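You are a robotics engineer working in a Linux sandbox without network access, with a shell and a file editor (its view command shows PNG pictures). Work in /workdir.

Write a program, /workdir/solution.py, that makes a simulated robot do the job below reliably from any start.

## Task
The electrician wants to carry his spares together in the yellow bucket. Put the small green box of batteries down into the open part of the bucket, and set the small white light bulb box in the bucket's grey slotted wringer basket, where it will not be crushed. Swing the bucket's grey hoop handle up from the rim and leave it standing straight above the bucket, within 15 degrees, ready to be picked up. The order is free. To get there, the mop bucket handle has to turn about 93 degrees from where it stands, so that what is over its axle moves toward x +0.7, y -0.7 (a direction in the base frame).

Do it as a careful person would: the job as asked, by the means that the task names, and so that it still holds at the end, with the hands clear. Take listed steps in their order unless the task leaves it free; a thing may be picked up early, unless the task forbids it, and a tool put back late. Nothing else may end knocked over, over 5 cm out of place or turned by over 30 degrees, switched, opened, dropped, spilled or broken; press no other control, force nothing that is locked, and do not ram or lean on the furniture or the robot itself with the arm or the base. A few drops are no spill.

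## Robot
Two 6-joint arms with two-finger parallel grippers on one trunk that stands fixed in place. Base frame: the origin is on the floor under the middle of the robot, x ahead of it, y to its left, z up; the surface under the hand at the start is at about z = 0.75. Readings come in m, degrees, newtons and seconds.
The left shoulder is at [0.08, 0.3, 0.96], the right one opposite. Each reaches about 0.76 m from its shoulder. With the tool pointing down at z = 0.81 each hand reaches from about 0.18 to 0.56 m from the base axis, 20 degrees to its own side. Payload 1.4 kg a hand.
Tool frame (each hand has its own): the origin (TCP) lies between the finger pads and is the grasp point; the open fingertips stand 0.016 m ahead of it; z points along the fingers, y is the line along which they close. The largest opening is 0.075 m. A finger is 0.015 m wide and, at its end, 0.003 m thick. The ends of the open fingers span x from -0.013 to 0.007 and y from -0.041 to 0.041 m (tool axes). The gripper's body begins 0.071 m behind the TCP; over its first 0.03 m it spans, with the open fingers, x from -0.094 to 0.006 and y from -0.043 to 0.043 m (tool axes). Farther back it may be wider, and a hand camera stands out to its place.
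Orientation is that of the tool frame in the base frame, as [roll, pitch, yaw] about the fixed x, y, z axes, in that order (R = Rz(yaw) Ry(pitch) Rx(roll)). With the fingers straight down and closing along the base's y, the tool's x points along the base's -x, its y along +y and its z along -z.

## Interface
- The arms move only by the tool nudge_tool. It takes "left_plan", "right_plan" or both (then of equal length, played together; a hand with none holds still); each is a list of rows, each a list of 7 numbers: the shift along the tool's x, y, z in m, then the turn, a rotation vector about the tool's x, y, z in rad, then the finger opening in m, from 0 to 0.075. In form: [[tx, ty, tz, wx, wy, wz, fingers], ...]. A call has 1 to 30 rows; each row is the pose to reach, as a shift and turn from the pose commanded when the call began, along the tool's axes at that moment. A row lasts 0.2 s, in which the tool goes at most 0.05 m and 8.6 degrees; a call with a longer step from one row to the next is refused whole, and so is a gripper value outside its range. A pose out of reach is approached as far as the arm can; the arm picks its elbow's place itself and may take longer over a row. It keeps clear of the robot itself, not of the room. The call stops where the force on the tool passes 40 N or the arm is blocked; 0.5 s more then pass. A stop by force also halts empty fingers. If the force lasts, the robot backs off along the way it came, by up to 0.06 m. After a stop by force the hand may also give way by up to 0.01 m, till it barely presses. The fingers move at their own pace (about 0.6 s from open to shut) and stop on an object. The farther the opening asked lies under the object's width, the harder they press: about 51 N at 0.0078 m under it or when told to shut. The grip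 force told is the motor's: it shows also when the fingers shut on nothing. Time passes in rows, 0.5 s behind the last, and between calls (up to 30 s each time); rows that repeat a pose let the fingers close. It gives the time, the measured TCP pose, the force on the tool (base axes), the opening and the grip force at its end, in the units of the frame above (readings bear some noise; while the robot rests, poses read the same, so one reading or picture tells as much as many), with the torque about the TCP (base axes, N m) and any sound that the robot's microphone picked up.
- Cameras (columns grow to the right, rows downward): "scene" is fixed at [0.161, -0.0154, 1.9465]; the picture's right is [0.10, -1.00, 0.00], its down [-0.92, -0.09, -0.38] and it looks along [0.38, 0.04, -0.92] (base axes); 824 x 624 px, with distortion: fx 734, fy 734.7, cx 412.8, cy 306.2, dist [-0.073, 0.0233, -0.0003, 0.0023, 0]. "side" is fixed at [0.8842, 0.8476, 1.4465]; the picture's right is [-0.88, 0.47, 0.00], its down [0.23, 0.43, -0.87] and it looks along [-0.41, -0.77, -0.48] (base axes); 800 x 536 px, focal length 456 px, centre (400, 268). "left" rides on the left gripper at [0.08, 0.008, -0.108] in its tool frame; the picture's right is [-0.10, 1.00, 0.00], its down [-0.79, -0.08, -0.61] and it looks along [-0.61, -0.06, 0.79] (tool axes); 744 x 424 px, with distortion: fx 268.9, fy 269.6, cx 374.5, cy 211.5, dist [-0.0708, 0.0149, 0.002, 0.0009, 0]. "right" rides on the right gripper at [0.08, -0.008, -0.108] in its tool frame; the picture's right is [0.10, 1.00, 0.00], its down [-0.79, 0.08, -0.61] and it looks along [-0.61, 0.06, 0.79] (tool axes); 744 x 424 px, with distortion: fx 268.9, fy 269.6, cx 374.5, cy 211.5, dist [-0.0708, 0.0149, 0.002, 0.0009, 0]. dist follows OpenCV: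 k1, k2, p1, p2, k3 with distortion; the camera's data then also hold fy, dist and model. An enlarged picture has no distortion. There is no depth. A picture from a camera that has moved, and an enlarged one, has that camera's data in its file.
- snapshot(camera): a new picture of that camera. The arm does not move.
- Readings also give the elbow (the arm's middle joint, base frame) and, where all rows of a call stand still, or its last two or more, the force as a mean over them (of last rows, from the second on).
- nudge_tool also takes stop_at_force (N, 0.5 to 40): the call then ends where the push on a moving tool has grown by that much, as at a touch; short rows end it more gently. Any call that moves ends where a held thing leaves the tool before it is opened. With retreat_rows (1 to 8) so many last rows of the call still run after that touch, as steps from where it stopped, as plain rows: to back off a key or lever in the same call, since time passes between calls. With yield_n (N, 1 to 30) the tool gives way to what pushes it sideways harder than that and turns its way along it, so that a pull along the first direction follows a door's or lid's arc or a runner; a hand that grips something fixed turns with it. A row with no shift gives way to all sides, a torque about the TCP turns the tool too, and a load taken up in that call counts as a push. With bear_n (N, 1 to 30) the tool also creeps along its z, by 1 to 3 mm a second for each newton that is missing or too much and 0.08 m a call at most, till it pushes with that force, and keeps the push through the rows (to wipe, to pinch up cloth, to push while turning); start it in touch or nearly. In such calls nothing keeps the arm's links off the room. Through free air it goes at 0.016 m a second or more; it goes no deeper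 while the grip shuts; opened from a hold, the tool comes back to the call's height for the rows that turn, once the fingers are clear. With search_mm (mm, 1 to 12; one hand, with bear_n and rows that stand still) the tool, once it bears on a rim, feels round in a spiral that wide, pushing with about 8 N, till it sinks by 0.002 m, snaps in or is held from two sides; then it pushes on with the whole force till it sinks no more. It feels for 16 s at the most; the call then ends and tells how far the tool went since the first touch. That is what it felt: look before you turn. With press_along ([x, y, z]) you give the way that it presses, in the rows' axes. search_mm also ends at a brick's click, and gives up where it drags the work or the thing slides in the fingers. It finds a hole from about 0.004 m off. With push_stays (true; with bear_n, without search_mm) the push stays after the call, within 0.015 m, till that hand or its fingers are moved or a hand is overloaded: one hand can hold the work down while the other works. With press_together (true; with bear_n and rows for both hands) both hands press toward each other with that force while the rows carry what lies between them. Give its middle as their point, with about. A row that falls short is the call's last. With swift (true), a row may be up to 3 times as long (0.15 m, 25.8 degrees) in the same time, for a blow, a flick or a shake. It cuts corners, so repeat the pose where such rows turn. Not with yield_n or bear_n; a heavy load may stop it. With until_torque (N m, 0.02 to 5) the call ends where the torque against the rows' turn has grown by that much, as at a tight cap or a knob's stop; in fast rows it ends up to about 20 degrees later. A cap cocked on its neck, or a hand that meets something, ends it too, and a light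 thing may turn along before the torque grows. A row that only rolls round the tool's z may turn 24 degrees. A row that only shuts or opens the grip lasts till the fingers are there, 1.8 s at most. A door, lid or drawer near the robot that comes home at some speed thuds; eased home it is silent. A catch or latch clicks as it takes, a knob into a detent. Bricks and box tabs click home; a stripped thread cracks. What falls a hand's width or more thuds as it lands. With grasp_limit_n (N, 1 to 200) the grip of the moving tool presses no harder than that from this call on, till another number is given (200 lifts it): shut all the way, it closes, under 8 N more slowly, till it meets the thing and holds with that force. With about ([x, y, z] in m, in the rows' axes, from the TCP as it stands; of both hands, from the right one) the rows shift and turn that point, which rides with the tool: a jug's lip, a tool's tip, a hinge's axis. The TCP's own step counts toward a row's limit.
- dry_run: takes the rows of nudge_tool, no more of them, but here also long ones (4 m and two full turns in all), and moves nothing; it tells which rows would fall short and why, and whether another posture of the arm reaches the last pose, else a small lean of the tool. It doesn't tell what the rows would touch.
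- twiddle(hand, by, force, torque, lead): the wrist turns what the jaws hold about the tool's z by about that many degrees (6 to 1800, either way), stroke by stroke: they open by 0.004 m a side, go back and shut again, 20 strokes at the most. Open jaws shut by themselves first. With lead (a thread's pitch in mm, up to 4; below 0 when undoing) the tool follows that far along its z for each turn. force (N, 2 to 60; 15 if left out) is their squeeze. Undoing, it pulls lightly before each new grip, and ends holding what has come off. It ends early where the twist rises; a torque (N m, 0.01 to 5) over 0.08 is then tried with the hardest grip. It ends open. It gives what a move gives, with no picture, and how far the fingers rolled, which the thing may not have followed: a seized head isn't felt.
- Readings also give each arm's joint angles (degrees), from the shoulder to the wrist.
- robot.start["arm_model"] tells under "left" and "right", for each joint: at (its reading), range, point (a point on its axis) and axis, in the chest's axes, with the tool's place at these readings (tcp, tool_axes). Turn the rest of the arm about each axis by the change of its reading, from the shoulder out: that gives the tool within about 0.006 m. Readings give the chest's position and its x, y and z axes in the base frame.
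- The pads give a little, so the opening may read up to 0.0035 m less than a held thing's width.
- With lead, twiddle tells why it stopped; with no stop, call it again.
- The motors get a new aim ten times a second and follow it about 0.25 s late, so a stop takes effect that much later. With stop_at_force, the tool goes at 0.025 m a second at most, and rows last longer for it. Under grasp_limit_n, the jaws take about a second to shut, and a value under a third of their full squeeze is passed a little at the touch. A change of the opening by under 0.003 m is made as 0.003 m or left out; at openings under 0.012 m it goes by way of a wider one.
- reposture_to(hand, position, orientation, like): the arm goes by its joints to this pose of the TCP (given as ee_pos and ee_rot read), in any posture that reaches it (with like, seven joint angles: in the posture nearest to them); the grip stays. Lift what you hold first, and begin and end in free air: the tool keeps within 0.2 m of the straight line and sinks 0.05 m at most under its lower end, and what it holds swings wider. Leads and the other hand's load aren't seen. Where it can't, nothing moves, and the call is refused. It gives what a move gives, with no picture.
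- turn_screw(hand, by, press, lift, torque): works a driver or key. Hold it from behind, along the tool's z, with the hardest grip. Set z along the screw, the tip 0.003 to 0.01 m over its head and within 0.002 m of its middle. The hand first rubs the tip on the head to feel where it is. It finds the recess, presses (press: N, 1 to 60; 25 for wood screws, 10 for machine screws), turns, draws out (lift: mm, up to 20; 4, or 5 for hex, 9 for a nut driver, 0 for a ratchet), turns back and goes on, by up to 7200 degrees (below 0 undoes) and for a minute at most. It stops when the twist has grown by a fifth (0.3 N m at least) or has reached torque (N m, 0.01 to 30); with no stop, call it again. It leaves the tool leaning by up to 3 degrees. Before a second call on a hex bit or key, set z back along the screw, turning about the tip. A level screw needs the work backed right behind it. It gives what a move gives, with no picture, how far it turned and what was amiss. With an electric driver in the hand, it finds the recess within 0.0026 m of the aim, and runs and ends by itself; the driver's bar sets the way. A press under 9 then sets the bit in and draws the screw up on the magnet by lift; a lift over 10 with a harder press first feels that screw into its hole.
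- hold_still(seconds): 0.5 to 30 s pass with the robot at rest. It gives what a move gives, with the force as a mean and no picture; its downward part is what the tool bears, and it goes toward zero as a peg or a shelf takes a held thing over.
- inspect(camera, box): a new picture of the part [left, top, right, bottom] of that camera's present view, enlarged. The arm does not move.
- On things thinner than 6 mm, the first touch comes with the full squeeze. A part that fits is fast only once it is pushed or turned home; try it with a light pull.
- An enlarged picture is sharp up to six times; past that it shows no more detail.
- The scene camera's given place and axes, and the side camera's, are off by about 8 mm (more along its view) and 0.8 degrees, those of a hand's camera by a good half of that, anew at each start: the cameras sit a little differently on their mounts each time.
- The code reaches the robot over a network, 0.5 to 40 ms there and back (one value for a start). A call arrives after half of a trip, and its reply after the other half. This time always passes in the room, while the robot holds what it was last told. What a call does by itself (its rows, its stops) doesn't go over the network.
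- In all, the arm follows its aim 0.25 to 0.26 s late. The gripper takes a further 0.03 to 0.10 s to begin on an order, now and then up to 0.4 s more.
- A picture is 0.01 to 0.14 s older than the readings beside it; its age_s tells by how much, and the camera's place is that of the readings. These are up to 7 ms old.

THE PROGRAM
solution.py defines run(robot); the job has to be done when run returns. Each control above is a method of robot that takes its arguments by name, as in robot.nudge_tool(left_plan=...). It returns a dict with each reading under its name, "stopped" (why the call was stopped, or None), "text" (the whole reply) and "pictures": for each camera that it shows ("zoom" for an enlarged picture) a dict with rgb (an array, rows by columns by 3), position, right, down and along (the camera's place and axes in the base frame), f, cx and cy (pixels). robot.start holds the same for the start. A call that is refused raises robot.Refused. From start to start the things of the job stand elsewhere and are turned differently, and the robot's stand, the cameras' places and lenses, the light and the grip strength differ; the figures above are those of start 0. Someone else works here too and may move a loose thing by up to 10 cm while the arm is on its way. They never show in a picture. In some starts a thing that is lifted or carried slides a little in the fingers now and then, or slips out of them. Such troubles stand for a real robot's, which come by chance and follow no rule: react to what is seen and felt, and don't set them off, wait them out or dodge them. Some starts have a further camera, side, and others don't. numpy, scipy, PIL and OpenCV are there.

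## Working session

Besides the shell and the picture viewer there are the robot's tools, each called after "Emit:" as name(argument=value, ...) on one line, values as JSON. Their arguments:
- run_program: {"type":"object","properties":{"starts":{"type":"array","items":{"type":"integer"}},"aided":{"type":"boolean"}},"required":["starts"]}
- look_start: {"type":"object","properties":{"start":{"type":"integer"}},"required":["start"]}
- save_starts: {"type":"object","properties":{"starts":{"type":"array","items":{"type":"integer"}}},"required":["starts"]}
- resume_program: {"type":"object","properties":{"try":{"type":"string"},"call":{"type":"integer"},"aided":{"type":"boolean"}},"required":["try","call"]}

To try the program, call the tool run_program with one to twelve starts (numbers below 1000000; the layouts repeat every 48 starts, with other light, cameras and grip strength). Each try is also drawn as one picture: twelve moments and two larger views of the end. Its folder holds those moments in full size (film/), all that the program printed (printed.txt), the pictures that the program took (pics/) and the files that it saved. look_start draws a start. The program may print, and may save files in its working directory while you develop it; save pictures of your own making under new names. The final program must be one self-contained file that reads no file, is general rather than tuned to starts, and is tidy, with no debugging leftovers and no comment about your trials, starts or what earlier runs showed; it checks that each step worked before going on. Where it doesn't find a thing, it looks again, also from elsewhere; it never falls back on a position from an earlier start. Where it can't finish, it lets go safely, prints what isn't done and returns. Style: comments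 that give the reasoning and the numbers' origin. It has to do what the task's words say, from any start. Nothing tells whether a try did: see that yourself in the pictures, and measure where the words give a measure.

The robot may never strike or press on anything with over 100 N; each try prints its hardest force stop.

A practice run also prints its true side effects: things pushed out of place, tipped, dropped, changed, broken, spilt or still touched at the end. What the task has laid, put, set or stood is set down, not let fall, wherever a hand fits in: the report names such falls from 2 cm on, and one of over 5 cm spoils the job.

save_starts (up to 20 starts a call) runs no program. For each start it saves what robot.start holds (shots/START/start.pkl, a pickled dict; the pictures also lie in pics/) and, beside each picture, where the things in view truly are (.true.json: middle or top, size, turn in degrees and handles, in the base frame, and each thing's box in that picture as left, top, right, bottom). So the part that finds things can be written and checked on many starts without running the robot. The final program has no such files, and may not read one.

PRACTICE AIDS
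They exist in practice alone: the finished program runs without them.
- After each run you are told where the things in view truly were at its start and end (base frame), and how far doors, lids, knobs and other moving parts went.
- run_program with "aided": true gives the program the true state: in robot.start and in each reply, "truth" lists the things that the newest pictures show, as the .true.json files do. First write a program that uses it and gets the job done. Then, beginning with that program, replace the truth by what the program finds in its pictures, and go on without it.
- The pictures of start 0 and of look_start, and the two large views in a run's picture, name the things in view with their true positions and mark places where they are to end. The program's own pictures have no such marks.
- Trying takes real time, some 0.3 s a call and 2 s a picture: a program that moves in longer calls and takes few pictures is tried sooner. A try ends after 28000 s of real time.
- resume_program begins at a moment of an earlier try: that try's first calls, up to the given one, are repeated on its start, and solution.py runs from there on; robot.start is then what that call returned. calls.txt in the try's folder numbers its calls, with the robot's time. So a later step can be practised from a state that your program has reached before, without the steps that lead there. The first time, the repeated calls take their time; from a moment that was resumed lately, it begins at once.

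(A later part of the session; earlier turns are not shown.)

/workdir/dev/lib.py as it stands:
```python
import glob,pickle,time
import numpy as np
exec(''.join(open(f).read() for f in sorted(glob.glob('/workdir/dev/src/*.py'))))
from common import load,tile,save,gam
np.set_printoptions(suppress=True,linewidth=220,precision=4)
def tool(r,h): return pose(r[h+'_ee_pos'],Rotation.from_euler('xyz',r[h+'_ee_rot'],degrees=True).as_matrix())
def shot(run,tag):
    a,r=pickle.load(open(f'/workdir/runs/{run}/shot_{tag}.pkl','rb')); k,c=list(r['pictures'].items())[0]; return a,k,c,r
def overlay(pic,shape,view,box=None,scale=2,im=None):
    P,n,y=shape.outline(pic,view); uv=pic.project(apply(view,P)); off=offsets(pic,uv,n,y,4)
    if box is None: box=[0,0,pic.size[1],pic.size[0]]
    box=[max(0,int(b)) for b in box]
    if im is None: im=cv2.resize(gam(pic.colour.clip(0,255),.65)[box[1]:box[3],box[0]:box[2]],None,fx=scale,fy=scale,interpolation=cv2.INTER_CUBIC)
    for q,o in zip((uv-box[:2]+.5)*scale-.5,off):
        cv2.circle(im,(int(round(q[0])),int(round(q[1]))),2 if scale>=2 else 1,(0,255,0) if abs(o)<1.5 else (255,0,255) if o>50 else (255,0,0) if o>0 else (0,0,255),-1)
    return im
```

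```bash
cd /workdir/dev; cat src/f_plan.py; cat tail.py; cat dry.py
```

```text
# ---------------------------------------------------------------- planning

OVER_ALL = 1.17  # at this height of the TCP, a box in the hand passes over the basket's rim, the highest thing about


def blend(count, fine):
    """The matrix that interpolates count rows to a path with fine steps from each to the next."""
    at = np.linspace(0, count - 1, (count - 1) * fine + 1)
    return (1 - np.abs(at[:, None] - np.arange(count))).clip(0)


def optimised(guess, cost, fine=1, stiffness=0.0):
    """The rows of joints near guess for which the cost along their path, and its length, are least.

    cost gives one value for each pose of the path, whatever the other poses are.
    """
    scale = np.array([1.0, 1.5, 3, 3, 2, 4])  # degrees that move the hand about alike
    probes = np.vstack([np.zeros(6), 0.01 * np.diag(scale)])[:, None]
    between = blend(len(guess), fine)

    def value_and_slope(flat):
        x = flat.reshape(-1, 6)
        values = cost(between @ x * scale + probes) / fine
        strides = np.diff(x, axis=0)
        pull = np.diff(np.pad(strides, ((1, 1), (0, 0))), axis=0)
        slope = between.T @ (values[1:] - values[0]).T / 0.01 - 2 * stiffness * pull
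        return values[0].sum() + stiffness * (strides ** 2).sum(), slope.ravel()

    # Ten degrees of the elbow's range and four of the others' stay free for sag and friction.
    low, high = (LOW + [4, 4, 10, 4, 4, 4]) / scale, (HIGH - 4) / scale
    start = np.clip(guess / scale, low, high)
    bounds = np.stack([np.maximum(start - 9, low).ravel(), np.minimum(start + 9, high).ravel()], 1)
    found = minimize(value_and_slope, start.ravel(), jac=True, method="L-BFGS-B", bounds=bounds, options={"maxiter": 80})
    return found.x.reshape(-1, 6) * scale


def least(lengths):
    """The minimum, rounded off over a millimetre so that it has a slope everywhere."""
    lowest = lengths.min(-1)
    return lowest - 0.001 * np.log(np.exp((lowest[..., None] - lengths) / 0.001).sum(-1))


class Berth:
    """A place in the bucket's frame for the middle of a box's lower end, on a floor.

    The box may be off by give (x, y) and lean by lean degrees at little cost. The fingers open by slack to let go.
    """

    def __init__(self, spot, give, lean, slack, inside):
        self.spot, self.give, self.lean, self.slack, self.inside = np.array(spot), give, lean, slack, inside


# The middle of the basket's floor.
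IN_BASKET = Berth((BASKET, 0, BASKET_FLOOR), give=(0.01, 0.01), lean=0, slack=0.016, inside=False)
# The middle of the open part, as near as the hand gets. The battery box comes down on its end, and from
# a lean of 37 degrees on it would topple.
IN_OPEN_PART = Berth((0.09, 0, BUCKET_FLOOR), give=(0.01, 0.025), lean=24, slack=0.007, inside=True)


def descent(arm, berth, guess):
    """A path of joints near the tool poses guess that lowers the arm's box to a berth, and its least clearance.

    Arm and box keep as far from the bucket as they can.
    """
    side, scene, load = arm.side, arm.scene, arm.box.surface(arm.load)
    hand, into = np.vstack([hand_points(side, arm.width + berth.slack), load]), inverse(scene.bucket)
    heights = np.linspace(1.07, berth.spot[2], 5 * len(guess) - 4)
    upward = (guess[-1] @ arm.load)[2, :3]
    k = np.abs(upward).argmax()

    def cost(q):
        points = apply(into, body(q, side, hand))
        gap, lowest = least(bucket_gap(points, scene.hoop, berth.inside)), least(points[..., -len(load):, 2])
        total = ((0.03 - gap).clip(0) / 0.008) ** 3 + ((lowest - heights) / 0.004) ** 2
        end = into @ forward(q[..., -1, :], side) @ arm.load
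        foot = end[..., :2, 3] - np.sign(upward[k]) * arm.box.size[k] / 2 * end[..., :2, k]
        askew = (np.linalg.norm(end[..., :2, k], axis=-1) - np.sin(np.radians(berth.lean))).clip(0)
        total[..., -1] += 5 * ((((foot - berth.spot[:2]) / berth.give) ** 2).sum(-1) + (askew / 0.07) ** 2)
        return total

    path = optimised(nearest(scene.bucket @ guess, side), cost, fine=5, stiffness=0.1)
    points = apply(into, body(blend(len(path), 10) @ path, side, hand))
    return path, bucket_gap(points, scene.hoop, berth.inside).min()


def nearest(tools, side):
    """The joints that come nearest to each of the tool poses, with 0.1 m of the hand's axes counted in."""
    return optimised(np.array([joints_for(tool, side) for tool in tools]),
                     lambda q: (((forward(q, side) - tools)[..., :3, :] * [10, 10, 10, 100]) ** 2).sum((-1, -2)))


def above(q, side):
    """Joints that hold the tool high over its place at q, drawn in and leaned no more than its reach asks."""
    tool = forward(q, side)
    out = turn("z", heading(tool[:3, 3] - shoulder(side)))
    options = []
    for back, lean in product((0.02, 0.06, 0.1, 0.14, 0.18), range(0, 61, 10)):
        place = shift(*tool[:2, 3], OVER_ALL) @ out @ shift(x=-back) @ turn("y", -lean) @ inverse(out)
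        raised = joints_for(place @ pose(rotation=tool[:3, :3]), side)
        options.append((100 * back + lean / 3 + 5 * max(0, 10 - leeway(raised)), raised))
    return cheapest(options)


def clear(q, side, hand, scene, gap):
    """Whether the arm keeps off the table and the robot, and by gap off the bucket, at all the rows of joints q."""
    points = body(q, side, hand)
    return (points[..., 2].min() > TABLE + 0.005 and own_gap(points, side).min() > 0.012
            and bucket_gap(apply(inverse(scene.bucket), points), scene.hoop).min() > gap)


def drawn_back(tool, up, back):
    return shift(z=up) @ tool @ shift(z=-back)


def first_feasible(options, side, scene, opening, gap=0.012):
    """Of the options (cost, tool poses), the cheapest poses that the arm reaches and that are clear; or None."""
    hand = hand_points(side, opening)
    for _, tools in sorted(options, key=lambda option: option[0]):
        q = np.array([joints_for(tool, side) for tool in tools])
        if leeway(q).min() > 5 and clear(q, side, hand, scene, gap):
            return tools
    return None


def view_of_box(at, side, scene):
    """A tool pose from which the hand's camera sees a box at pose at, beyond the fingertips; or None."""
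    middle = at[:3, 3]
    options = [(abs(aside) + abs(tilt - 45) + 300 * far,
                [pointing(middle, heading(middle - shoulder(side)) + aside, tilt) @ shift(z=-far)])
               for aside, tilt, far in product((0, -20, 20, -40, 40), range(5, 66, 10), (0.15, 0.25, 0.35, 0.45))]
    return (first_feasible(options, side, scene, OPEN, gap=0.03) or [None])[0]


def view_of_bucket(side, scene, aside, roll):
    """A tool pose from which the hand's camera looks into the bucket from about 0.35 m; or None."""
    middle = apply(scene.bucket, (0, 0, 1.0))
    options = [(tilt, [pointing(middle, heading(middle - shoulder(side)) + aside, tilt, roll) @ shift(0.017, 0, -0.238)])
               for tilt in range(40, 71, 5)]
    return (first_feasible(options, side, scene, OPEN) or [None])[0]


def grasp_of_box(box, at, side, scene, gap=0.012):
    """Tool poses (before, around) to take a box at pose at by its near upper end; or None.

    The fingers may come in askew as far as their opening lets them: they square the box up as they shut.
    """
    upright = np.abs(at[2, :3]).argmax()
    radial = heading(at[:3, 3] - shoulder(side))
    options = []
    for (across, along), sign in product(permutations({0, 1, 2} - {upright}), (1, -1)):
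        way = unit(sign * at[:3, along] * [1, 1, 0])
        for (rank, (inset, depth)), skew in product(enumerate(box.holds), range(-25, 26, 5)):
            # The fingertips stand 0.02 m beyond the TCP, and keep 4 mm from the box's sides.
            half = box.size[across] / 2 / np.cos(np.radians(skew)) + 0.02 * np.tan(np.radians(abs(skew)))
            aside = abs(wrap(heading(way) + skew - radial))
            if half > OPEN / 2 - 0.004 or abs(skew) > 1500 * inset or aside > 100:
                continue
            place = at[:3, 3] - (box.size[along] / 2 - inset) * way + (box.size[upright] / 2 - depth) * UP
            for tilt in box.tilts:
                tool = pointing(place, heading(way) + skew, tilt)
                cost = abs(tilt - box.tilt) / 8 + (skew / 10) ** 2 + 2 * rank + aside / 30
                # Close to the shoulder there is no room behind the hand, so it comes from above.
                options += [(cost, [drawn_back(tool, 0.015, 0.07), tool]), (cost + 0.3, [drawn_back(tool, 0.06, 0.01), tool])]
    return first_feasible(options, side, scene, OPEN, gap)


def squared_up(at, tool):
    """The pose in the tool frame of a box that stood at pose at, once the shutting fingers have squared it up."""
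    load = inverse(tool) @ at
    across = load[:3, np.abs(load[1, :3]).argmax()]
    load = nudged(np.r_[0, 0, 0, np.cross(across * np.sign(across[1]), (0, 1, 0))]) @ load
    load[1, 3] = 0
    return load


def standing_on_table(box, load, spot, side, scene):
    """The tool pose that stands a box, held at pose load, level on the table at spot, as the hand took it."""
    # Of the box's axes in the plane of the fingers, the one that points most nearly up with the tool at its usual tilt.
    up = pointing((0, 0, 0), 0, box.tilt)[2, :3] @ load[:3, :3]
    upright = np.abs(up).argmax()
    x, _, z = load[:3, upright] * np.sign(up[upright])
    tilt, radial = np.degrees(np.arctan2(-x, -z)), heading(spot - shoulder(side))
    options = []
    for aside, flatter in product((-10, -5, 0), range(-20, 21, 2)):
        tool = pointing((0, 0, 0), radial + side * aside, tilt + flatter)
        points = box.surface(tool @ load)
        tool = shift(*(spot[:2] - (tool @ load)[:2, 3]), TABLE - points[:, 2].min()) @ tool
        options.append((abs(flatter) + aside / 10, [tool]))
    return (first_feasible(options, side, scene, OPEN) or cheapest(options))[0]


def turning_push(box, at, side, scene):
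    """Tool poses for shut fingers that turn a box at pose at with its length toward the shoulder; or None.

    The fingertip pushes on the box's near end, off its middle. A box of this size that is pushed
    there, 24 degrees off the end's normal, turns about a point 0.022 m from its middle.
    """
    upright = np.abs(at[2, :3]).argmax()
    across, along = sorted({0, 1, 2} - {upright}, key=lambda k: box.size[k])
    radial = heading(at[:3, 3] - shoulder(side))
    # A box that lies crosswise is pushed toward the bucket: on that side there is table for certain.
    bias = 10 * np.sign(wrap(heading(scene.bucket[:3, 3] - shoulder(side)) - radial))
    askew = wrap(heading(at[:3, along]) - radial - bias, 180) + bias
    sense, frame = -np.sign(askew), standing((*at[:2, 3], radial + askew))
    # The fingertip reaches 5 mm beyond this point, which makes up for an error in the box's place.
    touch = np.array([-box.size[along] / 2, -sense * (box.size[across] / 2 - 0.012), at[2, 3] + 0.002])
    pivot = shift(0.009, 0.02 * sense)
    turns = turn("z", sense * np.linspace(0, np.clip(abs(askew), 15, 40), 4))
    tips = [apply(frame, touch + [-0.016, 0, 0]), *(apply(frame @ pivot @ t @ inverse(pivot), touch) for t in turns)]
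    options = []
    for tilt, aside in product(range(30, 63, 4), (-10, 0, 10, 20)):
        tools = [pointing(tip, radial - sense * aside, tilt) @ shift(0.008, 0, -0.014) for tip in tips]
        options.append((abs(tilt - 50) - aside / 5, [drawn_back(tools[0], 0.03, 0.04), *tools]))
    return first_feasible(options, side, scene, 0.0)


# The way down the open part, for the left arm and a bucket turned to it: the TCP in the bucket's frame, and
# azimuth, tilt and roll of the tool. It was found by maximising the clearance between the models above: the
# gripper's plate passes between basket and wall, then the hand turns in under the basket. It is refined in each run.
WAY_DOWN = np.array([pointing(row[:3], *row[3:]) for row in (
    (0.121, -0.005, 1.138, 222, 41, -47), (0.124, -0.003, 1.115, 222, 37, -48), (0.122, 0.000, 1.090, 220, 33, -50),
    (0.115, 0.004, 1.066, 216, 29, -54), (0.107, 0.009, 1.041, 211, 26, -60), (0.100, 0.016, 1.015, 204, 23, -67),
    (0.078, 0.036, 0.990, 190, 22, -79), (0.073, 0.046, 0.963, 173, 23, -96), (0.058, 0.049, 0.933, 160, 27, -113),
    (0.048, 0.057, 0.904, 144, 27, -152), (0.041, 0.059, 0.873, 138, 25, -167), (0.037, 0.055, 0.848, 137, 23, -170),
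    (0.038, 0.040, 0.830, 145, 18, -161))])
OVER_LIP = (0.03, 0.025)  # so far up and back from a pinch of the lip, the fingertips are 0.02 m clear of it
PIVOT = -0.037  # x in the bucket's frame of the point about which it turns when it is dragged sideways by its open end


def working_place(place):
    """The place to which the bucket is swung so that the left arm can reach down its open part.

    That way is widest with the bucket's x 140 degrees from the line of reach, and at most 0.575 m away.
    """
    pivot, middle = apply(standing(place), (PIVOT, 0, 0))[:2], place[:2]
    for _ in range(4):
        yaw = heading(middle - shoulder(1)[:2]) + 140
        ahead = turn("z", yaw)[:2, 0]
        far = np.linalg.norm(pivot - PIVOT * ahead - shoulder(1)[:2])
        middle = pivot + (np.clip(1.2 * (far - 0.575), 0, 0.05) - PIVOT) * ahead
    return np.r_[middle, place[2] + wrap(yaw - place[2])]


def turned_to_left_arm(place):
    """Whether the way down the open part is still about 6 mm wide with the bucket at this place."""
    reach = place[:2] - shoulder(1)[:2]
    return abs(wrap(place[2] - heading(reach) - 141)) < 7 and np.linalg.norm(reach) < 0.625


def at_place(place, goal, distance, angle):
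    return np.linalg.norm((place - goal)[:2]) < distance and abs(wrap(place[2] - goal[2])) < angle


def swing_route(start, goal):
    """Poses of the bucket from one place to another. It slides mostly while it is turned out, with room ahead."""
    first, last = (apply(standing(place), (PIVOT, 0, 0)) for place in (start, goal))
    turned = goal[2] - start[2]
    return np.array([pose(first + (last - first) * (t ** 3 if turned > 0 else 1 - (1 - t) ** 3))
                     @ turn("z", start[2] + t * turned) @ shift(x=-PIVOT) for t in np.linspace(0, 1, 9)])


def lip_pinch(route, side, hoop):
    """The tool pose in the bucket's frame that pinches the lip of the open end all along a route; or None."""
    options = []
    for normal, tilt in product(range(0, 41, 3), range(50, 79, 3)):
        # The fingers lie along the lip where it faces that way, and reach 0.012 m down its sides.
        a, b = LIP[:2] - 0.0035
        t = np.arctan(b / a * np.tan(np.radians(normal)))
        pinch = pointing((a * np.cos(t), b * np.sin(t), LIP[2] + 0.002), normal - 90, tilt)
        tools = np.concatenate([route @ pinch, drawn_back(route[[0, -1]] @ pinch, *OVER_LIP)])
        free = leeway(np.array([joints_for(tool, side) for tool in tools])).min()
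        if free > 2 and bucket_gap(apply(pinch, hand_points(side, None)), hoop).min() > 0.008:
            options.append((3 * max(0, 12 - free) + abs(normal - 15) / 5 + abs(tilt - 60) / 2, pinch))
    return cheapest(options)


def along_hoop(scene, side, first, last, radius, opening=0.0):
    """Tool poses that lead the lower fingertip round the hoop's axle, at radius, from one angle to another.

    The fingers lie over and under the hoop's top, and point at the axle as far as the arm's reach lets them.
    """
    angles = np.linspace(first, last, int(abs(first - last) / 8) + 2)
    tops = [apply(hoop_frame(angle), (0, radius, 0)) for angle in angles]
    options = [(steepest, [scene.bucket @ pointing(top, -90, np.clip(angle, steepest, 88), -90) @ shift(0, -opening / 2, -0.016)
                           for top, angle in zip(tops, angles)]) for steepest in range(60, 89, 4)]
    return cheapest((cost + 5 * max(0, 12 - min(leeway(joints_for(tool, side)) for tool in tools)), tools)
                    for cost, tools in options)


# ================================================================ practice only: logging
import faulthandler, sys, time, pickle, functools
faulthandler.dump_traceback_later(LIMIT, exit=True, file=sys.__stderr__)
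np.set_printoptions(suppress=True, linewidth=250, precision=4)
_L = dict(t=0.0, n=0, depth=0, truth={}, log=[], job=None, share=0, t0=time.time())
def _p(*a): print('%6.1f #%-3d' % (_L['t'], _L['n']) + ' ' * _L['depth'], *a, flush=True)
def _truth(r):
    for x in r.get('truth') or []:
        if not ('top' in x and x['name'] == 'mop bucket'): _L['truth'][x['name']] = x
class _Proxy:
    def __init__(s, robot): s.r, s.start, s.Refused = robot, robot.start, robot.Refused; _truth(robot.start)
    def __getattr__(s, name):
        def call(**k):
            r = getattr(s.r, name)(**k); _L['n'] += 1; _L['t'] = r.get('t', _L['t']); _L['truth'] = _L['truth'] if name == 'nudge_tool' else {}; _truth(r); _L['last'] = r
            j = _L['job']
            _L['log'].append(dict(n=_L['n'], name=name, args=k, reply={a: b for a, b in r.items() if a != 'pictures'}, pics={a: {c: d for c, d in b.items() if c != 'rgb'} for a, b in (r.get('pictures') or {}).items()},
                             mean=j and j.scene.mean.copy(), cov=j and j.scene.cov.copy(), hoop=j and j.scene.hoop, arms=j and {a.name: dict(read=a.read, aim=a.aim, lead=a.lead, width=a.width, mount=a.mount, load=a.load, box=a.box and a.box.name) for a in j.arms}))
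            extra = [l for l in r.get('text', '').split('\n') if l and not l.startswith(('t:', 'left_', 'right_', 'chest', 'truth', 'left joints', 'right joints'))] if name == 'nudge_tool' else []
            if extra: _p('   !!', ' | '.join(extra)[:300])
            return r
        return call
def _at(at): return None if at is None else '%s yaw %.1f up %s' % (at[:3, 3], heading(at[:3, 0]), at[2, :3].round(2))
def _tb(box):
    t = _L['truth'].get(box.name); return t and (t['centre'], t['yaw'], t['tilt'])
def _wrap(cls, name, before=None, after=None):
    f = getattr(cls, name)
    @functools.wraps(f)
    def g(*a, **k):
        if before: _p(name, before(*a, **k)); _L['depth'] += 1
        try: r = f(*a, **k)
        finally:
            if before: _L['depth'] -= 1
        if after: _p(name, after(r, *a, **k))
        return r
    setattr(cls, name, g)
def _err(arm, T):
    r = _L['last']; return '%s err %s %.1fdeg sag %s q %s F %s w %.4f' % (arm.name[0], ((arm.tool - T)[:3, 3] * 1e3).round(1), apart(arm.tool, T)[1], ((forward(arm.aim, arm.side) - forward(arm.read, arm.side))[:3, 3] * 1e3).round(), arm.joints.round(), r.get(arm.name + '_wrist_force'), arm.width)
_fit = fit
def fit(*a, **k):
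    r = _fit(*a, **k); _L['share'] = r[0]; return r
_descent, _hoop_angle = descent, hoop_angle
def descent(*a):
    r = _descent(*a); _p('descent clearance %.4f' % r[1], 'end', _at(inverse(a[1]) @ forward(r[0][-1], a[0]))); return r
def hoop_angle(*a):
    r = _hoop_angle(*a); _p('HOOP seen', r, 'true', (_L['truth'].get('mop bucket handle') or {}).get('now')); return r
for _n in 'calibrate find_bucket pick put_back line_up_battery lower stow_bulb stow_battery swing_back raise_hoop'.split(): _wrap(Job, _n, lambda *a, **k: '')
_wrap(Job, 'swing', lambda s, goal, good: '%s -> %s' % (s.scene['bucket'], goal))
_wrap(Job, 'drag', lambda s, pinch, goal: _at(pinch))
_wrap(Job, 'handle', lambda s, b, a, at: b.name, lambda r, s, b, a, at: '%s load %s' % (r, _at(a.load) if r else ''))
_wrap(Job, 'see_box', None, lambda r, s, b, a, at: '%s true %s' % (_at(r), _tb(b)))
_wrap(Job, 'enlarged', None, lambda r, s, b, p, at: '%s: %s' % (at[:3, 3], [(round(float(l), 2), x[:3, 3].round(3).tolist()) for l, x in r[:1]]))
_wrap(Box, 'in_hand', None, lambda r, s, p, m, b: 'step %s like %.2f true %s' % (step_of(r @ inverse(b)), s.likeness(p, (inverse(m) @ r)[None], 2.0)[0], _tb(s)))
def _tk():
    t = _L['truth'].get('mop bucket'); return t and (t['centre'][:2], wrap(t['yaw'] + 180), t['tilt'], (_L['truth'].get('mop bucket handle') or {}).get('now'))
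_wrap(Scene, 'measure_bucket', None, lambda r, s, p: '%s %.2f %s true %s L %s R %s' % (r, _L['share'], s['bucket'], _tk(), s['left'].round(1), s['right'].round(1)))
_wrap(Arm, 'follow', None, lambda r, s, path, *a, **k: _err(s, forward(path[-1], s.side)))
_wrap(Arm, 'relax', None, lambda r, s, *a: _err(s, forward(s.aim + s.scene[s.name], s.side)))
_wrap(Arm, 'grip', None, lambda r, s, *a: '%s %s w %.4f' % (a, r, s.width))
_wrap(Arm, 'open', None, lambda r, s, w: '%.3f' % w)
_init, _run = Job.__init__, run
def _i(s, robot): _init(s, robot); _L['job'] = s
Job.__init__ = _i
def run(robot):
    try: _run(_Proxy(robot))
    finally:
        pickle.dump(_L['log'], open('log.pkl', 'wb')); print('real time %.0f s, cpu %.0f s' % (time.time() - _L['t0'], time.process_time())); faulthandler.cancel_dump_traceback_later()
# offline check of the job's logic against an ideal robot with ideal perception
import sys,faulthandler,lib
from lib import *
class Refused(Exception): pass
class R:
    Refused=Refused
    def __init__(s,k,move=None):
        s.start,tr=load(k); s.st={a:b for a,b in s.start.items() if a not in('pictures','arm_model')}; s.st.update(stopped=None,text=''); s.rows=s.calls=s.pics=0
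        s.B=np.r_[tr['mop bucket']['centre'][:2],45.]; s.B0=s.B.copy(); s.hoop=93; s.cmd={h:tool(s.st,h) for h in('left','right')}
        s.box={b:pose(tr[b.name]['centre'])@turn('z',tr[b.name]['yaw']) for b in (BATTERY,BULB)}; s.held={'left':None,'right':None}; s.notes={}; s.tag=''
        F=standing(s.B); s.obst={n:(apply(F,(u,v,0))[:2],r,z) for n,u,v,r,z in (('flask',-.204,-.107,.042,.978),('cup',.55,.13,.036,.845),('bottle',.55,-.1,.035,.96),('mug',-.303,-.364,.06,.842))}
        rng=np.random.default_rng(k); s.f=Arm.FRICTION*rng.uniform(.9,1.3,6); s.q={h:joints_for(s.cmd[h],sg) for h,sg in(('left',1),('right',-1))}
    def note(s,k,v):
        k=s.tag+':'+k; s.notes[k]=min(s.notes.get(k,9),v)
    def nudge_tool(s,grasp_limit_n=None,**kw):
        s.calls+=1
        for h,sg in(('left',1),('right',-1)):
            if h+'_plan' not in kw: continue
            rows=kw[h+'_plan']; assert 1<=len(rows)<=30; T0=last=s.cmd[h]
            for r in rows:
                T=T0@nudged(np.array(r[:6])); d,a=apart(T,last); last=T; s.rows+=1; assert d<.0501 and a<8.61,(d,a); assert 0<=r[6]<=.075
                q=joints_for(T,sg); assert apart(forward(q,sg),T)[0]<1e-4
                C=T; H=s.held[h]; pl=forward(np.vstack([q,q+np.degrees(1e-4)*np.eye(6)]),sg)[:,2,3]; q=q-Arm.SOFTNESS*(pl[1:]-pl[0])/1e-4*(.2+(H[0].weight if H and H[0] in s.box and s.box[H[0]][2,3]>.778 and H[0].surface(s.box[H[0]])[:,2].min()>.7545 else 0)); q=s.q[h]=np.clip(s.q[h],q-s.f,q+s.f); T=forward(q,sg)
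                if leeway(q)<2: s.note('leeway',leeway(q)/1e3)
                w=r[6]; H=s.held[h]
                if w>0: s.held[h]=H=None
                elif H is None and grasp_limit_n:
                    for b,at in s.box.items():
                        if apart(at,T)[0]<.05: H=(b,squared_up(at,T),b.size[1])
                    loc=apply(inverse(standing(s.B)),T[:3,3])
                    if H is None: H=('lip',inverse(T)@standing(s.B),.014) if grasp_limit_n>100 else ('hoop',None,.008)
                    s.held[h]=H
                if H:
                    w=H[2]
                    if H[0]=='lip': F=T@H[1]@shift(z=1.01); s.B=np.r_[F[:2,3],heading(F[:3,0])]
                    elif H[0]=='hoop':
                        loc=apply(inverse(standing(s.B))@T,(0,0,.008)); s.hoop=np.degrees(np.arctan2(loc[1],loc[2]-.996))
                    else: s.box[H[0]]=T@H[1]
                if s.tag=='raise_hoop' and not H and abs(w-FORK)<1e-6:
                    loc=apply(inverse(standing(s.B))@T,(0,w/2,.016)); s.hoop=min(s.hoop+5*(s.hoop>50),np.degrees(np.arctan2(loc[1],loc[2]-.996))-1.4)
                if own_gap(body(q,sg,hand_points(sg,w)),sg).min()<.008: s.note('self',own_gap(body(q,sg,hand_points(sg,w)),sg).min())
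                pts=[hand_points(sg,None if s.tag in('swing','raise_hoop') else w)]+([H[0].surface(H[1])] if H and H[0] in s.box else [])
                P=body(q,sg,np.vstack(pts)); g=bucket_gap(apply(inverse(standing(s.B)),P),s.hoop).min()
                if g<.01: s.note('bucket',g)
                for n,(c,rad,z) in s.obst.items():
                    g=beyond_corner(np.linalg.norm(P[:,:2]-c,axis=1)-rad,P[:,2]-z).min()
                    if g<.02: s.note(n,g)
                g=body(q,sg,hand_points(sg,w))[:,2].min()-.75
                if g<.004: s.note('table',g)
                for b,at in s.box.items():
                    if not(H and H[0] is b) and s.tag not in('handle','lower','put_back'):
                        g=(np.abs(apply(inverse(at),P))-b.size/2).max(1).min()
                        if g<.012: s.note(b.name,g)
            s.cmd[h]=C; s.st=dict(s.st); s.st[h+'_ee_pos']=list(T[:3,3]); s.st[h+'_ee_rot']=list(Rotation.from_matrix(T[:3,:3]).as_euler('xyz',degrees=True)); s.st[h+'_grip_width']=w
        return s.st
class P:
    fixed=True
    def camera(s,x): return np.eye(4)
    def hide(s,p): pass
def cnt(*a): r.pics+=1; return P()
lib.calibrated_mount=lambda p,s:told_mount(s); lib.Picture=lambda *a,**k:P(); Arm.look=cnt; Job.overview=cnt
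lib.bucket_guess=lambda p,c:r.B.copy(); lib.hoop_angle=lambda p,v:r.hoop
def mb(s,p): s.mean[18:]=r.B; return True
Scene.measure_bucket=mb; Scene.hide_bucket=lambda s,p:p
Box.candidates=lambda s,*a:[(.8,r.box[s])]; Box.close_up=lambda s,*a:r.box[s]; Job.enlarged=lambda s,b,p,at:[(.8,r.box[b])]
_open=Arm.open
def op(s,w):
    _open(s,w)
    if w==0:
        at=r.box[BATTERY]; radial=heading(at[:3,3]-shoulder(1)); ask=wrap(heading(at[:3,0])-radial+10,180)-10; sense=-np.sign(ask); F=standing((*at[:2,3],radial+ask)); Pv=shift(.009,.02*sense)
        r.box[BATTERY]=F@Pv@turn('z',sense*np.clip(abs(ask),15,40))@inverse(Pv)@shift(z=.78); r.log.append('push')
Arm.open=op
_d=lib.descent
def de(*a):
    p,c=_d(*a); A=a[0]; at=A.box.settled(inverse(A.scene.bucket)@forward(p[-1],A.side)@A.load); r.log.append('clr %.0f uv %.0f %.0f lean %.0f'%(c*1e3,*at[:2,3]*1e3,np.degrees(np.arccos(np.abs((forward(p[-1],A.side)@A.load)[2,:3]).max())))+(' ld %.0f %.0f'%(tuple(.04-np.abs(inverse(A.load)[[0,2],3])-[0,.01]) and tuple(1e3*(np.array([.04,.03])-np.abs(inverse(A.load)[[0,2],3])))) if A.side==1 else '')); return p,c
lib.descent=de
def tagged(n):
    f=getattr(Job,n)
    def g(*a,**k):
        old,r.tag=r.tag,n
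        if n in('put_back','swing'): r.log.append(n)
        try: return f(*a,**k)
        finally: r.tag=old
    setattr(Job,n,g)
for n in 'calibrate find_bucket find_box handle put_back lower swing raise_hoop park'.split(): tagged(n)
def one(k,prep=None):
    global r
    faulthandler.dump_traceback_later(100,exit=True); r=R(k); r.log=[]
    if prep: prep(r)
    lib.print=lambda *a:r.log.append(' '.join(a)[:90] if not a[0].startswith('Done') else 'OK'); run(r)
    print(k,r.log,'t %.0f'%(r.rows*.2+r.calls*.5),'calls',r.calls,'pics',r.pics,{k:round(v*1e3) for k,v in r.notes.items()},flush=True); faulthandler.cancel_dump_traceback_later()
if __name__=='__main__':
    for k in eval(sys.argv[1]): one(k)
```

```bash
cd /workdir/dev; cat src/c_models.py src/d_boxes.py
```

```text
# ---------------------------------------------------------------- the bucket
# Its frame has x toward the open part and y toward the side where the hoop lies; its heights are
# the base frame's. Its measures come from fitting this model to pictures taken from all round.

LIP = np.array([0.1853, 0.1358, 1.0122])  # half length, half width and height of the lip's middle
HOOP = np.array([0.1959, 0.1437, 0.996])  # half length and radius of the hoop's middle line, height of its axle
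HOOP_SECTION = (0.008, 0.0035)  # half its width and half its thickness
HOOP_AT_REST = 93.0  # degrees from upright toward +y, as the task gives it
BASKET = -0.065  # x of the basket's axis
BASKET_FLOOR, BUCKET_FLOOR = 0.907, 0.754


def hoop_frame(angle):
    """The hoop's frame in the bucket's: x along the axle, y to the hoop's top."""
    return shift(z=HOOP[2]) @ turn("x", 90 - angle)


def section(a, b, z, w, h, c=0.0015):
    """A ring's profile round (a, b, z): a rectangle of half sizes w and h whose corners are cut by c."""
    corners = ((w, c - h), (w, h - c), (w - c, h), (c - w, h), (-w, h - c), (-w, c - h), (c - w, -h), (w - c, -h))
    return [(a + i, b + i, z + j) for i, j in corners + corners[:1]]


def hoop_faces():
    return swept(section(*HOOP[:2], 0, *HOOP_SECTION), arc=180, n=40)


def bucket_shape(hoop):
    foot, top = (0.1573, 0.1153, TABLE), (0.1746, 0.1333, 1.01)
    wall = swept(np.vstack([np.linspace((0, 0, TABLE), foot, 4)[:-1], np.linspace(foot, top, 12), LIP]))
    lip = swept(section(*LIP, 0.0033, 0.0058), n=72)
    cone = np.linspace((0.0632, 0.0632, BASKET_FLOOR), (0.1046, 0.1046, 1.035), 7)
    basket = swept(np.vstack([(0, 0, BASKET_FLOOR), cone]), BASKET, n=40)
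    rim = swept(section(0.1079, 0.1079, 1.0393, 0.004, 0.0028), BASKET)
    clips = [cuboid((x0, y0, 1.0173), (x1, y1, 1.0383), 3) for x0, y0, x1, y1 in (
        (-0.0892, 0.108, -0.0408, 0.1317), (-0.0892, -0.1317, -0.0408, -0.108), (-0.1932, -0.0242, -0.174, 0.0242))]
    return Shape([(wall, YELLOW), (lip, YELLOW), (basket, GREY), (rim, GREY),
                  (np.concatenate(sum(clips, [])), GREY), (apply(hoop_frame(hoop), hoop_faces()), BAND)])


def grey(colour):
    r, _, b = np.moveaxis(np.log(colour + 6), -1, 0)
    return ramp(r - b, 0.35, 0.2) * ramp(b, 3.6, 4.0)


def hoop_angle(picture, view):
    """The angle at which the hoop of a bucket at pose view before the camera shows as a grey band between edges."""
    band = Shape([(hoop_faces(), BAND)])
    t = np.radians(np.arange(15, 166, 3))
    middle = np.stack([HOOP[0] * np.cos(t), HOOP[1] * np.sin(t), 0 * t], 1)

    def merit(angle):
        at = view @ hoop_frame(angle)
        points, normal, _ = band.outline(picture, at)
        far = picture.plain.distance(picture.project(apply(at, points)), normal)
        tint = grey(sample(picture.colour, picture.project(apply(at, middle)))).mean()
        return (1 / (1 + (far / 2) ** 2)).sum() / (len(far) + 20) * (0.5 + tint)

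    return max(np.arange(-HOOP_AT_REST, HOOP_AT_REST + 1, 1.5), key=merit)


def bucket_guess(picture, camera):
    """A rough place of the bucket in a picture from above: where its lip and basket explain the colours."""
    t = np.radians(np.arange(0, 360, 10))
    ring = lambda a, b, z, centre=0.0: np.stack([centre + a * np.cos(t), b * np.sin(t), z + 0 * t], 1)
    open_part = np.array([(u, v, 1.01) for u in (0.08, 0.11, 0.14) for v in (-0.06, -0.03, 0, 0.03, 0.06)])
    wanted = [(open_part, 1.0), (ring(0.183, 0.133, 1.015)[np.cos(t) > 0], 1.0),
              (ring(0.1, 0.1, 1.04, BASKET), -1.0), (ring(0.06, 0.06, 1.04, BASKET), -0.5), (ring(0.2, 0.15, 1.0), -0.3)]
    points = np.vstack([p for p, _ in wanted])
    weights = np.concatenate([np.full(len(p), w / len(p)) for p, w in wanted])
    yellow = cv2.GaussianBlur(ramp(yellowness(picture.colour), 0.15, 0.22), (0, 0), 2)
    basket = cv2.GaussianBlur(grey(picture.colour), (0, 0), 2)
    grid = np.mgrid[0.2:0.9:0.015, -0.5:0.5:0.015].reshape(2, -1).T
    found = []
    for yaw in range(0, 360, 10):
        world = apply(turn("z", yaw), points) + np.insert(grid, 2, 0, 1)[:, None]
        uv = picture.project(apply(inverse(camera), world))
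        merit = sample(yellow, uv) @ weights + sample(basket, uv) @ (-weights * (weights < -0.01))
        found.append((merit.max(), np.r_[grid[merit.argmax()], yaw]))
    return max(found, key=lambda item: item[0])[1]


def beyond_oval(x, y, a, b):
    """About how far (x, y) lies outside the oval of half axes a and b."""
    size = np.hypot(x / a, y / b) + 1e-9
    return (size - 1) * size / (np.hypot(x / a ** 2, y / b ** 2) + 1e-9)


def beyond_corner(a, b):
    """The signed distance from a corner, given the distances a and b beyond its two faces."""
    return np.hypot(a.clip(0), b.clip(0)) + np.minimum(np.maximum(a, b), 0)


def bucket_gap(points, hoop, inside=False):
    """How far points in the bucket's frame are from its wall, basket and hoop.

    With inside, all but the open part and the air above counts as solid.
    """
    x, y, z = np.moveaxis(points, -1, 0)
    rise = z.clip(TABLE, 1.018) - TABLE
    wall = beyond_oval(x, y, 0.1543 + 0.0664 * rise, 0.1123 + 0.0692 * rise)  # from its inner face
    cone = np.hypot(x - BASKET, y) - np.interp(z, (BASKET_FLOOR, 1.025, 1.04), (0.065, 0.103, 0.112))
    if inside:
        return np.minimum(beyond_corner(-wall, z - 1.018), beyond_corner(cone, np.maximum(z - 1.042, 0.903 - z)))
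    thick = np.interp(z, (0.99, 1.005), (0.004, 0.014))
    _, out, across = np.moveaxis(apply(inverse(hoop_frame(hoop)), points), -1, 0)
    band = np.maximum(np.abs(beyond_oval(x, out, *HOOP[:2])) - HOOP_SECTION[0], -out)
    return np.minimum.reduce([beyond_corner(np.maximum(-wall, wall - thick), z - 1.018),
                              beyond_corner(np.maximum(cone, -cone - 0.007), np.maximum(z - 1.042, 0.903 - z)),
                              beyond_corner(band, np.abs(across) - HOOP_SECTION[1])])


# ---------------------------------------------------------------- the two boxes

def green(colour):
    r, g, b = np.moveaxis(np.log(colour + 6), -1, 0)
    return ramp(g - r, -0.02, 0.1) * ramp(g - b, 0.15, 0.3)


def blue(colour):
    r, _, b = np.moveaxis(np.log(colour + 6), -1, 0)
    return ramp(b - r, 0.0, 0.25)


def pale(colour):
    """White card, also in the warm shade: brighter than the floor and less brown than the table."""
    r, _, b = np.moveaxis(np.log(colour + 6), -1, 0)
    return ramp(b, 3.3, 3.9) * ramp(r - b, 0.6, 0.25) * ramp(r - b, -0.2, 0.0)


class Box:
    """A carton: a cuboid round its own middle, with a main colour and perhaps a blue band under its top.

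    It is taken with the tool leaning by one of tilts, best by tilt, and held with force N. Each of the
    holds, best first, tells how far the TCP is from the box's near end and from its top.
    """

    def __init__(self, name, size, colour, band, weight, force, tilt, tilts, holds):
        self.name, self.size, self.colour, self.band = name, np.array(size), colour, band
        self.weight, self.force, self.tilt, self.tilts, self.holds = weight, force, tilt, tilts, holds
        # The ways it may rest, with their odds: it may have fallen over, but more likely it stands.
        rests = [(1.0, np.eye(4)), (0.85, turn("x", 90))] + [(0.85, turn("y", -90))] * (not band)
        self.rests = [(odds, shift(z=np.abs(rest[2, :3]) @ self.size / 2) @ rest) for odds, rest in rests]
        self.normals = np.vstack([np.eye(3), -np.eye(3)])
        sides = [(i, j) for i in range(6) for j in range(i) if (i - j) % 3]
        steps = np.linspace(-0.82, 0.82, 8)[:, None]
        # Points along the twelve edges, with the two sides that meet there.
        self.sides = np.repeat(sides, 8, 0)
        along = np.cross(self.normals[self.sides[:, 0]], self.normals[self.sides[:, 1]])
        self.along, self.points = along, (self.normals[self.sides].sum(1) + along * np.tile(steps, (12, 1))) * self.size / 2
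        # Nine spots on each side, and three on the band of each upright side.
        grid = np.array([(a, b) for a in (-0.6, 0, 0.6) for b in (-0.6, 0, 0.6)])
        self.spots = np.vstack([np.insert(grid, k % 3, self.normals[k].sum(), 1) for k in range(6)]) * self.size / 2
        self.spot_side = np.arange(6).repeat(9)
        self.on_band = (self.spot_side % 3 != 2) & (self.spots[:, 2] > 0.01) & band
        self.spots[self.on_band, 2] = self.size[2] / 2 - 0.005

    def seen(self, picture, views):
        """For many poses: how squarely each side is seen, and the edge points' pixels, normals and weights."""
        turned, middle = views[:, :3, :3].transpose(0, 2, 1), views[:, None, :3, 3]
        facing = -(self.normals @ turned * unit(self.normals * self.size / 2 @ turned + middle)).sum(2)
        uv, ahead = (picture.project((self.points + d * self.along) @ turned + middle) for d in (0, 0.004))
        normal = unit(ahead - uv)[..., ::-1] * [1, -1]
        length = np.linalg.norm(ahead - uv, axis=2) * np.abs(self.along @ self.size)
        pair = facing[:, self.sides]
        # An edge between two visible sides shows only by shading, so it counts less than the outline.
        weight = length * (pair.max(2) > 0) * np.where(pair.min(2) > 0, 0.4, 1.0)
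        return facing, uv, normal, weight

    def outline(self, picture, view):
        _, uv, normal, weight = (a[0] for a in self.seen(picture, view[None]))
        keep = (weight > 0.15 * weight.max()) & picture.shows(uv)
        return self.points[keep], normal[keep], np.zeros(keep.sum(), bool)

    def likeness(self, picture, views, blur):
        """From 0 to 1, how well the picture shows the box at each of the poses."""
        facing, uv, normal, weight = self.seen(picture, views)
        shown = picture.shows(uv)
        weight = weight / weight.sum(1, keepdims=True).clip(1e-9)
        near = lambda at: 1 / (1 + (picture.plain.distance(at, normal) / blur) ** 2)
        # Print and slots have edges everywhere: an edge counts less when there are more just outside it.
        outward = normal * np.sign((normal * (uv - uv.mean(1, keepdims=True))).sum(2, keepdims=True))
        outside = uv + (2.5 * blur + 2) * outward
        edges = (weight * np.where(shown, near(uv) * (1 - 0.5 * near(outside)), 0.35)).sum(1)
        spots = picture.project(self.spots @ views[:, :3, :3].transpose(0, 2, 1) + views[:, None, :3, 3])
        colours, area = sample(picture.colour, spots), facing[:, self.spot_side].clip(0) * picture.shows(spots)
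        inside = (self.colour(colours) * area * ~self.on_band).sum(1) / ((area * ~self.on_band).sum(1) + 0.5)
        around = (weight * self.colour(sample(picture.colour, outside))).sum(1)
        band = (blue(colours) * area * self.on_band).sum(1) / ((area * self.on_band).sum(1) + 0.5)
        return edges * (0.3 + 0.7 * ramp(inside, 0, 0.6)) * (1 - 0.4 * around) * (1 + 0.3 * band)

    def candidates(self, picture, camera, near, radius, floor=TABLE):
        """The likeliest poses of the box on a floor within radius of the point near, as (likeness, pose)."""
        found = []
        for odds, rest in self.rests:
            found += [(odds * likeness, at)
                      for likeness, at in self.resting(picture, camera, near, radius, shift(z=floor) @ rest)]
            if found and max(likeness for likeness, _ in found) > SURE:
                break
        return sorted(found, key=lambda item: -item[0])

    def resting(self, picture, camera, near, radius, rest):
        """The likeliest poses that come from the pose rest by sliding and turning: from a grid, then refined."""
        base, rng = inverse(camera), np.random.default_rng(0)

        def poses(places):
            out = turn("z", places[:, 2])
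            out[:, :2, 3] = places[:, :2]
            return out @ rest

        grid = near[:2] + np.mgrid[-radius:radius:0.008, -radius:radius:0.008].reshape(2, -1).T
        middles = apply(base, np.insert(grid, 2, rest[2, 3], 1))
        uv = picture.project(middles)
        tint = cv2.blur(self.colour(picture.colour), (7, 7))
        keep = picture.shows(uv) & (middles[:, 2] > 0.05) & (np.linalg.norm(grid - near[:2], axis=1) < radius)
        keep &= sample(tint, uv) > 0.15
        if not keep.any():
            return []
        pixel = np.median(np.linalg.norm(middles[keep], axis=1)) / picture.focal[0]
        period = 180 if not self.band else 90 if rest[2, 2] > 0.5 else 360
        places = np.array([(x, y, yaw) for x, y in grid[keep] for yaw in range(0, period, 15)])
        merit = np.concatenate([self.likeness(picture, base @ poses(part), max(2, 0.004 / pixel))
                                for part in np.array_split(places, len(places) // 2000 + 1)])
        found = []
        for _ in range(8):
            if merit.max() <= 0:
                break
            best = places[merit.argmax()]
            alike = np.abs(wrap(places[:, 2] - best[2], period)) < 40
            merit[alike & (np.linalg.norm(places[:, :2] - best[:2], axis=1) < 0.02)] = 0
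            for scatter in (1.0, 0.5, 0.2):
                trials = np.vstack([best, best + scatter * rng.normal(size=(150, 3)) * [0.004, 0.004, 6]])
                likeness = self.likeness(picture, base @ poses(trials), max(1.2, 0.002 / pixel))
                best = trials[likeness.argmax()]
            found.append((likeness.max(), standing(best) @ rest))
        return found

    def close_up(self, picture, camera, believed, floor=TABLE):
        """The box's pose in a hand's picture, at or near the believed one, or None.

        Its height is left free, since the camera's is a little off.
        """
        spread = np.diag([0.006, 0.006, 0.004, 0.01, 0.01, 0.08]) ** 2

        def fitted(at):
            place, rest = pose(at[:3, 3]), pose(rotation=at[:3, :3])
            _, step, _ = fit(self, picture, lambda x: inverse(camera) @ place @ nudged(x) @ rest, np.zeros(6), spread)
            at = place @ nudged(step) @ rest
            return self.likeness(picture, (inverse(camera) @ at)[None], 2.0)[0], at

        fits = [fitted(believed)]
        if fits[0][0] < SURE:  # someone may have moved it by 0.1 m
            fits += [fitted(at) for _, at in self.candidates(picture, camera, believed[:3, 3], 0.12, floor)[:3]]
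        return cheapest((-likeness, at) for likeness, at in fits if likeness > LIKE)

    def in_hand(self, picture, mount, believed):
        """The held box's pose in the tool frame: between the pads it may have slid, and turned a little."""
        spread = np.diag([0.005, 0.001, 0.005, 0.015, 0.035, 0.015]) ** 2
        _, step, _ = fit(self, picture, lambda x: inverse(mount) @ nudged(x) @ believed, np.zeros(6), spread, 3)
        poses = np.array([believed, nudged(step) @ believed])
        before, after = self.likeness(picture, inverse(mount) @ poses, 2.0)
        return poses[int(after > max(before, LIKE))]

    def settled(self, at):
        """The pose to which the box falls back, on its lower end, when it is let go at a leaning pose."""
        k = np.abs(at[2, :3]).argmax()
        axis = at[:3, k] * np.sign(at[2, k])
        righted = Rotation.align_vectors([UP], [axis])[0].as_matrix()
        return pose(at[:3, 3] + (UP - axis) * self.size[k] / 2, righted @ at[:3, :3])

    def surface(self, at, margin=0.0):
        return apply(at, block(-self.size / 2 - margin, self.size / 2 + margin, 0.03))


LIKE, SURE = 0.42, 0.65  # the boxes reach a likeness of 0.45 to 0.8, other things seldom 0.4 and never 0.55
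# The battery box is taken flat and near its end, so that it is reached far out and hangs steeply under the hand in the
# bucket. Flatter than 66 degrees, the hand's camera would meet the table. Its weight is what the arm's sag shows.
BATTERY = Box("battery box", (0.08, 0.04, 0.06), green, band=False, weight=3.5, force=20, tilt=60, tilts=range(50, 67, 2),
              holds=((0.012, 0.026), (0.012, 0.018), (0.018, 0.018), (0.014, 0.010)))
# The bulb box is light and must not be crushed. At this tilt the arm can stand it upright in the basket.
BULB = Box("bulb box", (0.05, 0.05, 0.1), pale, band=True, weight=0.4, force=10, tilt=36, tilts=range(0, 67, 4),
           holds=((0.018, 0.018), (0.018, 0.010), (0.010, 0.012)))
```

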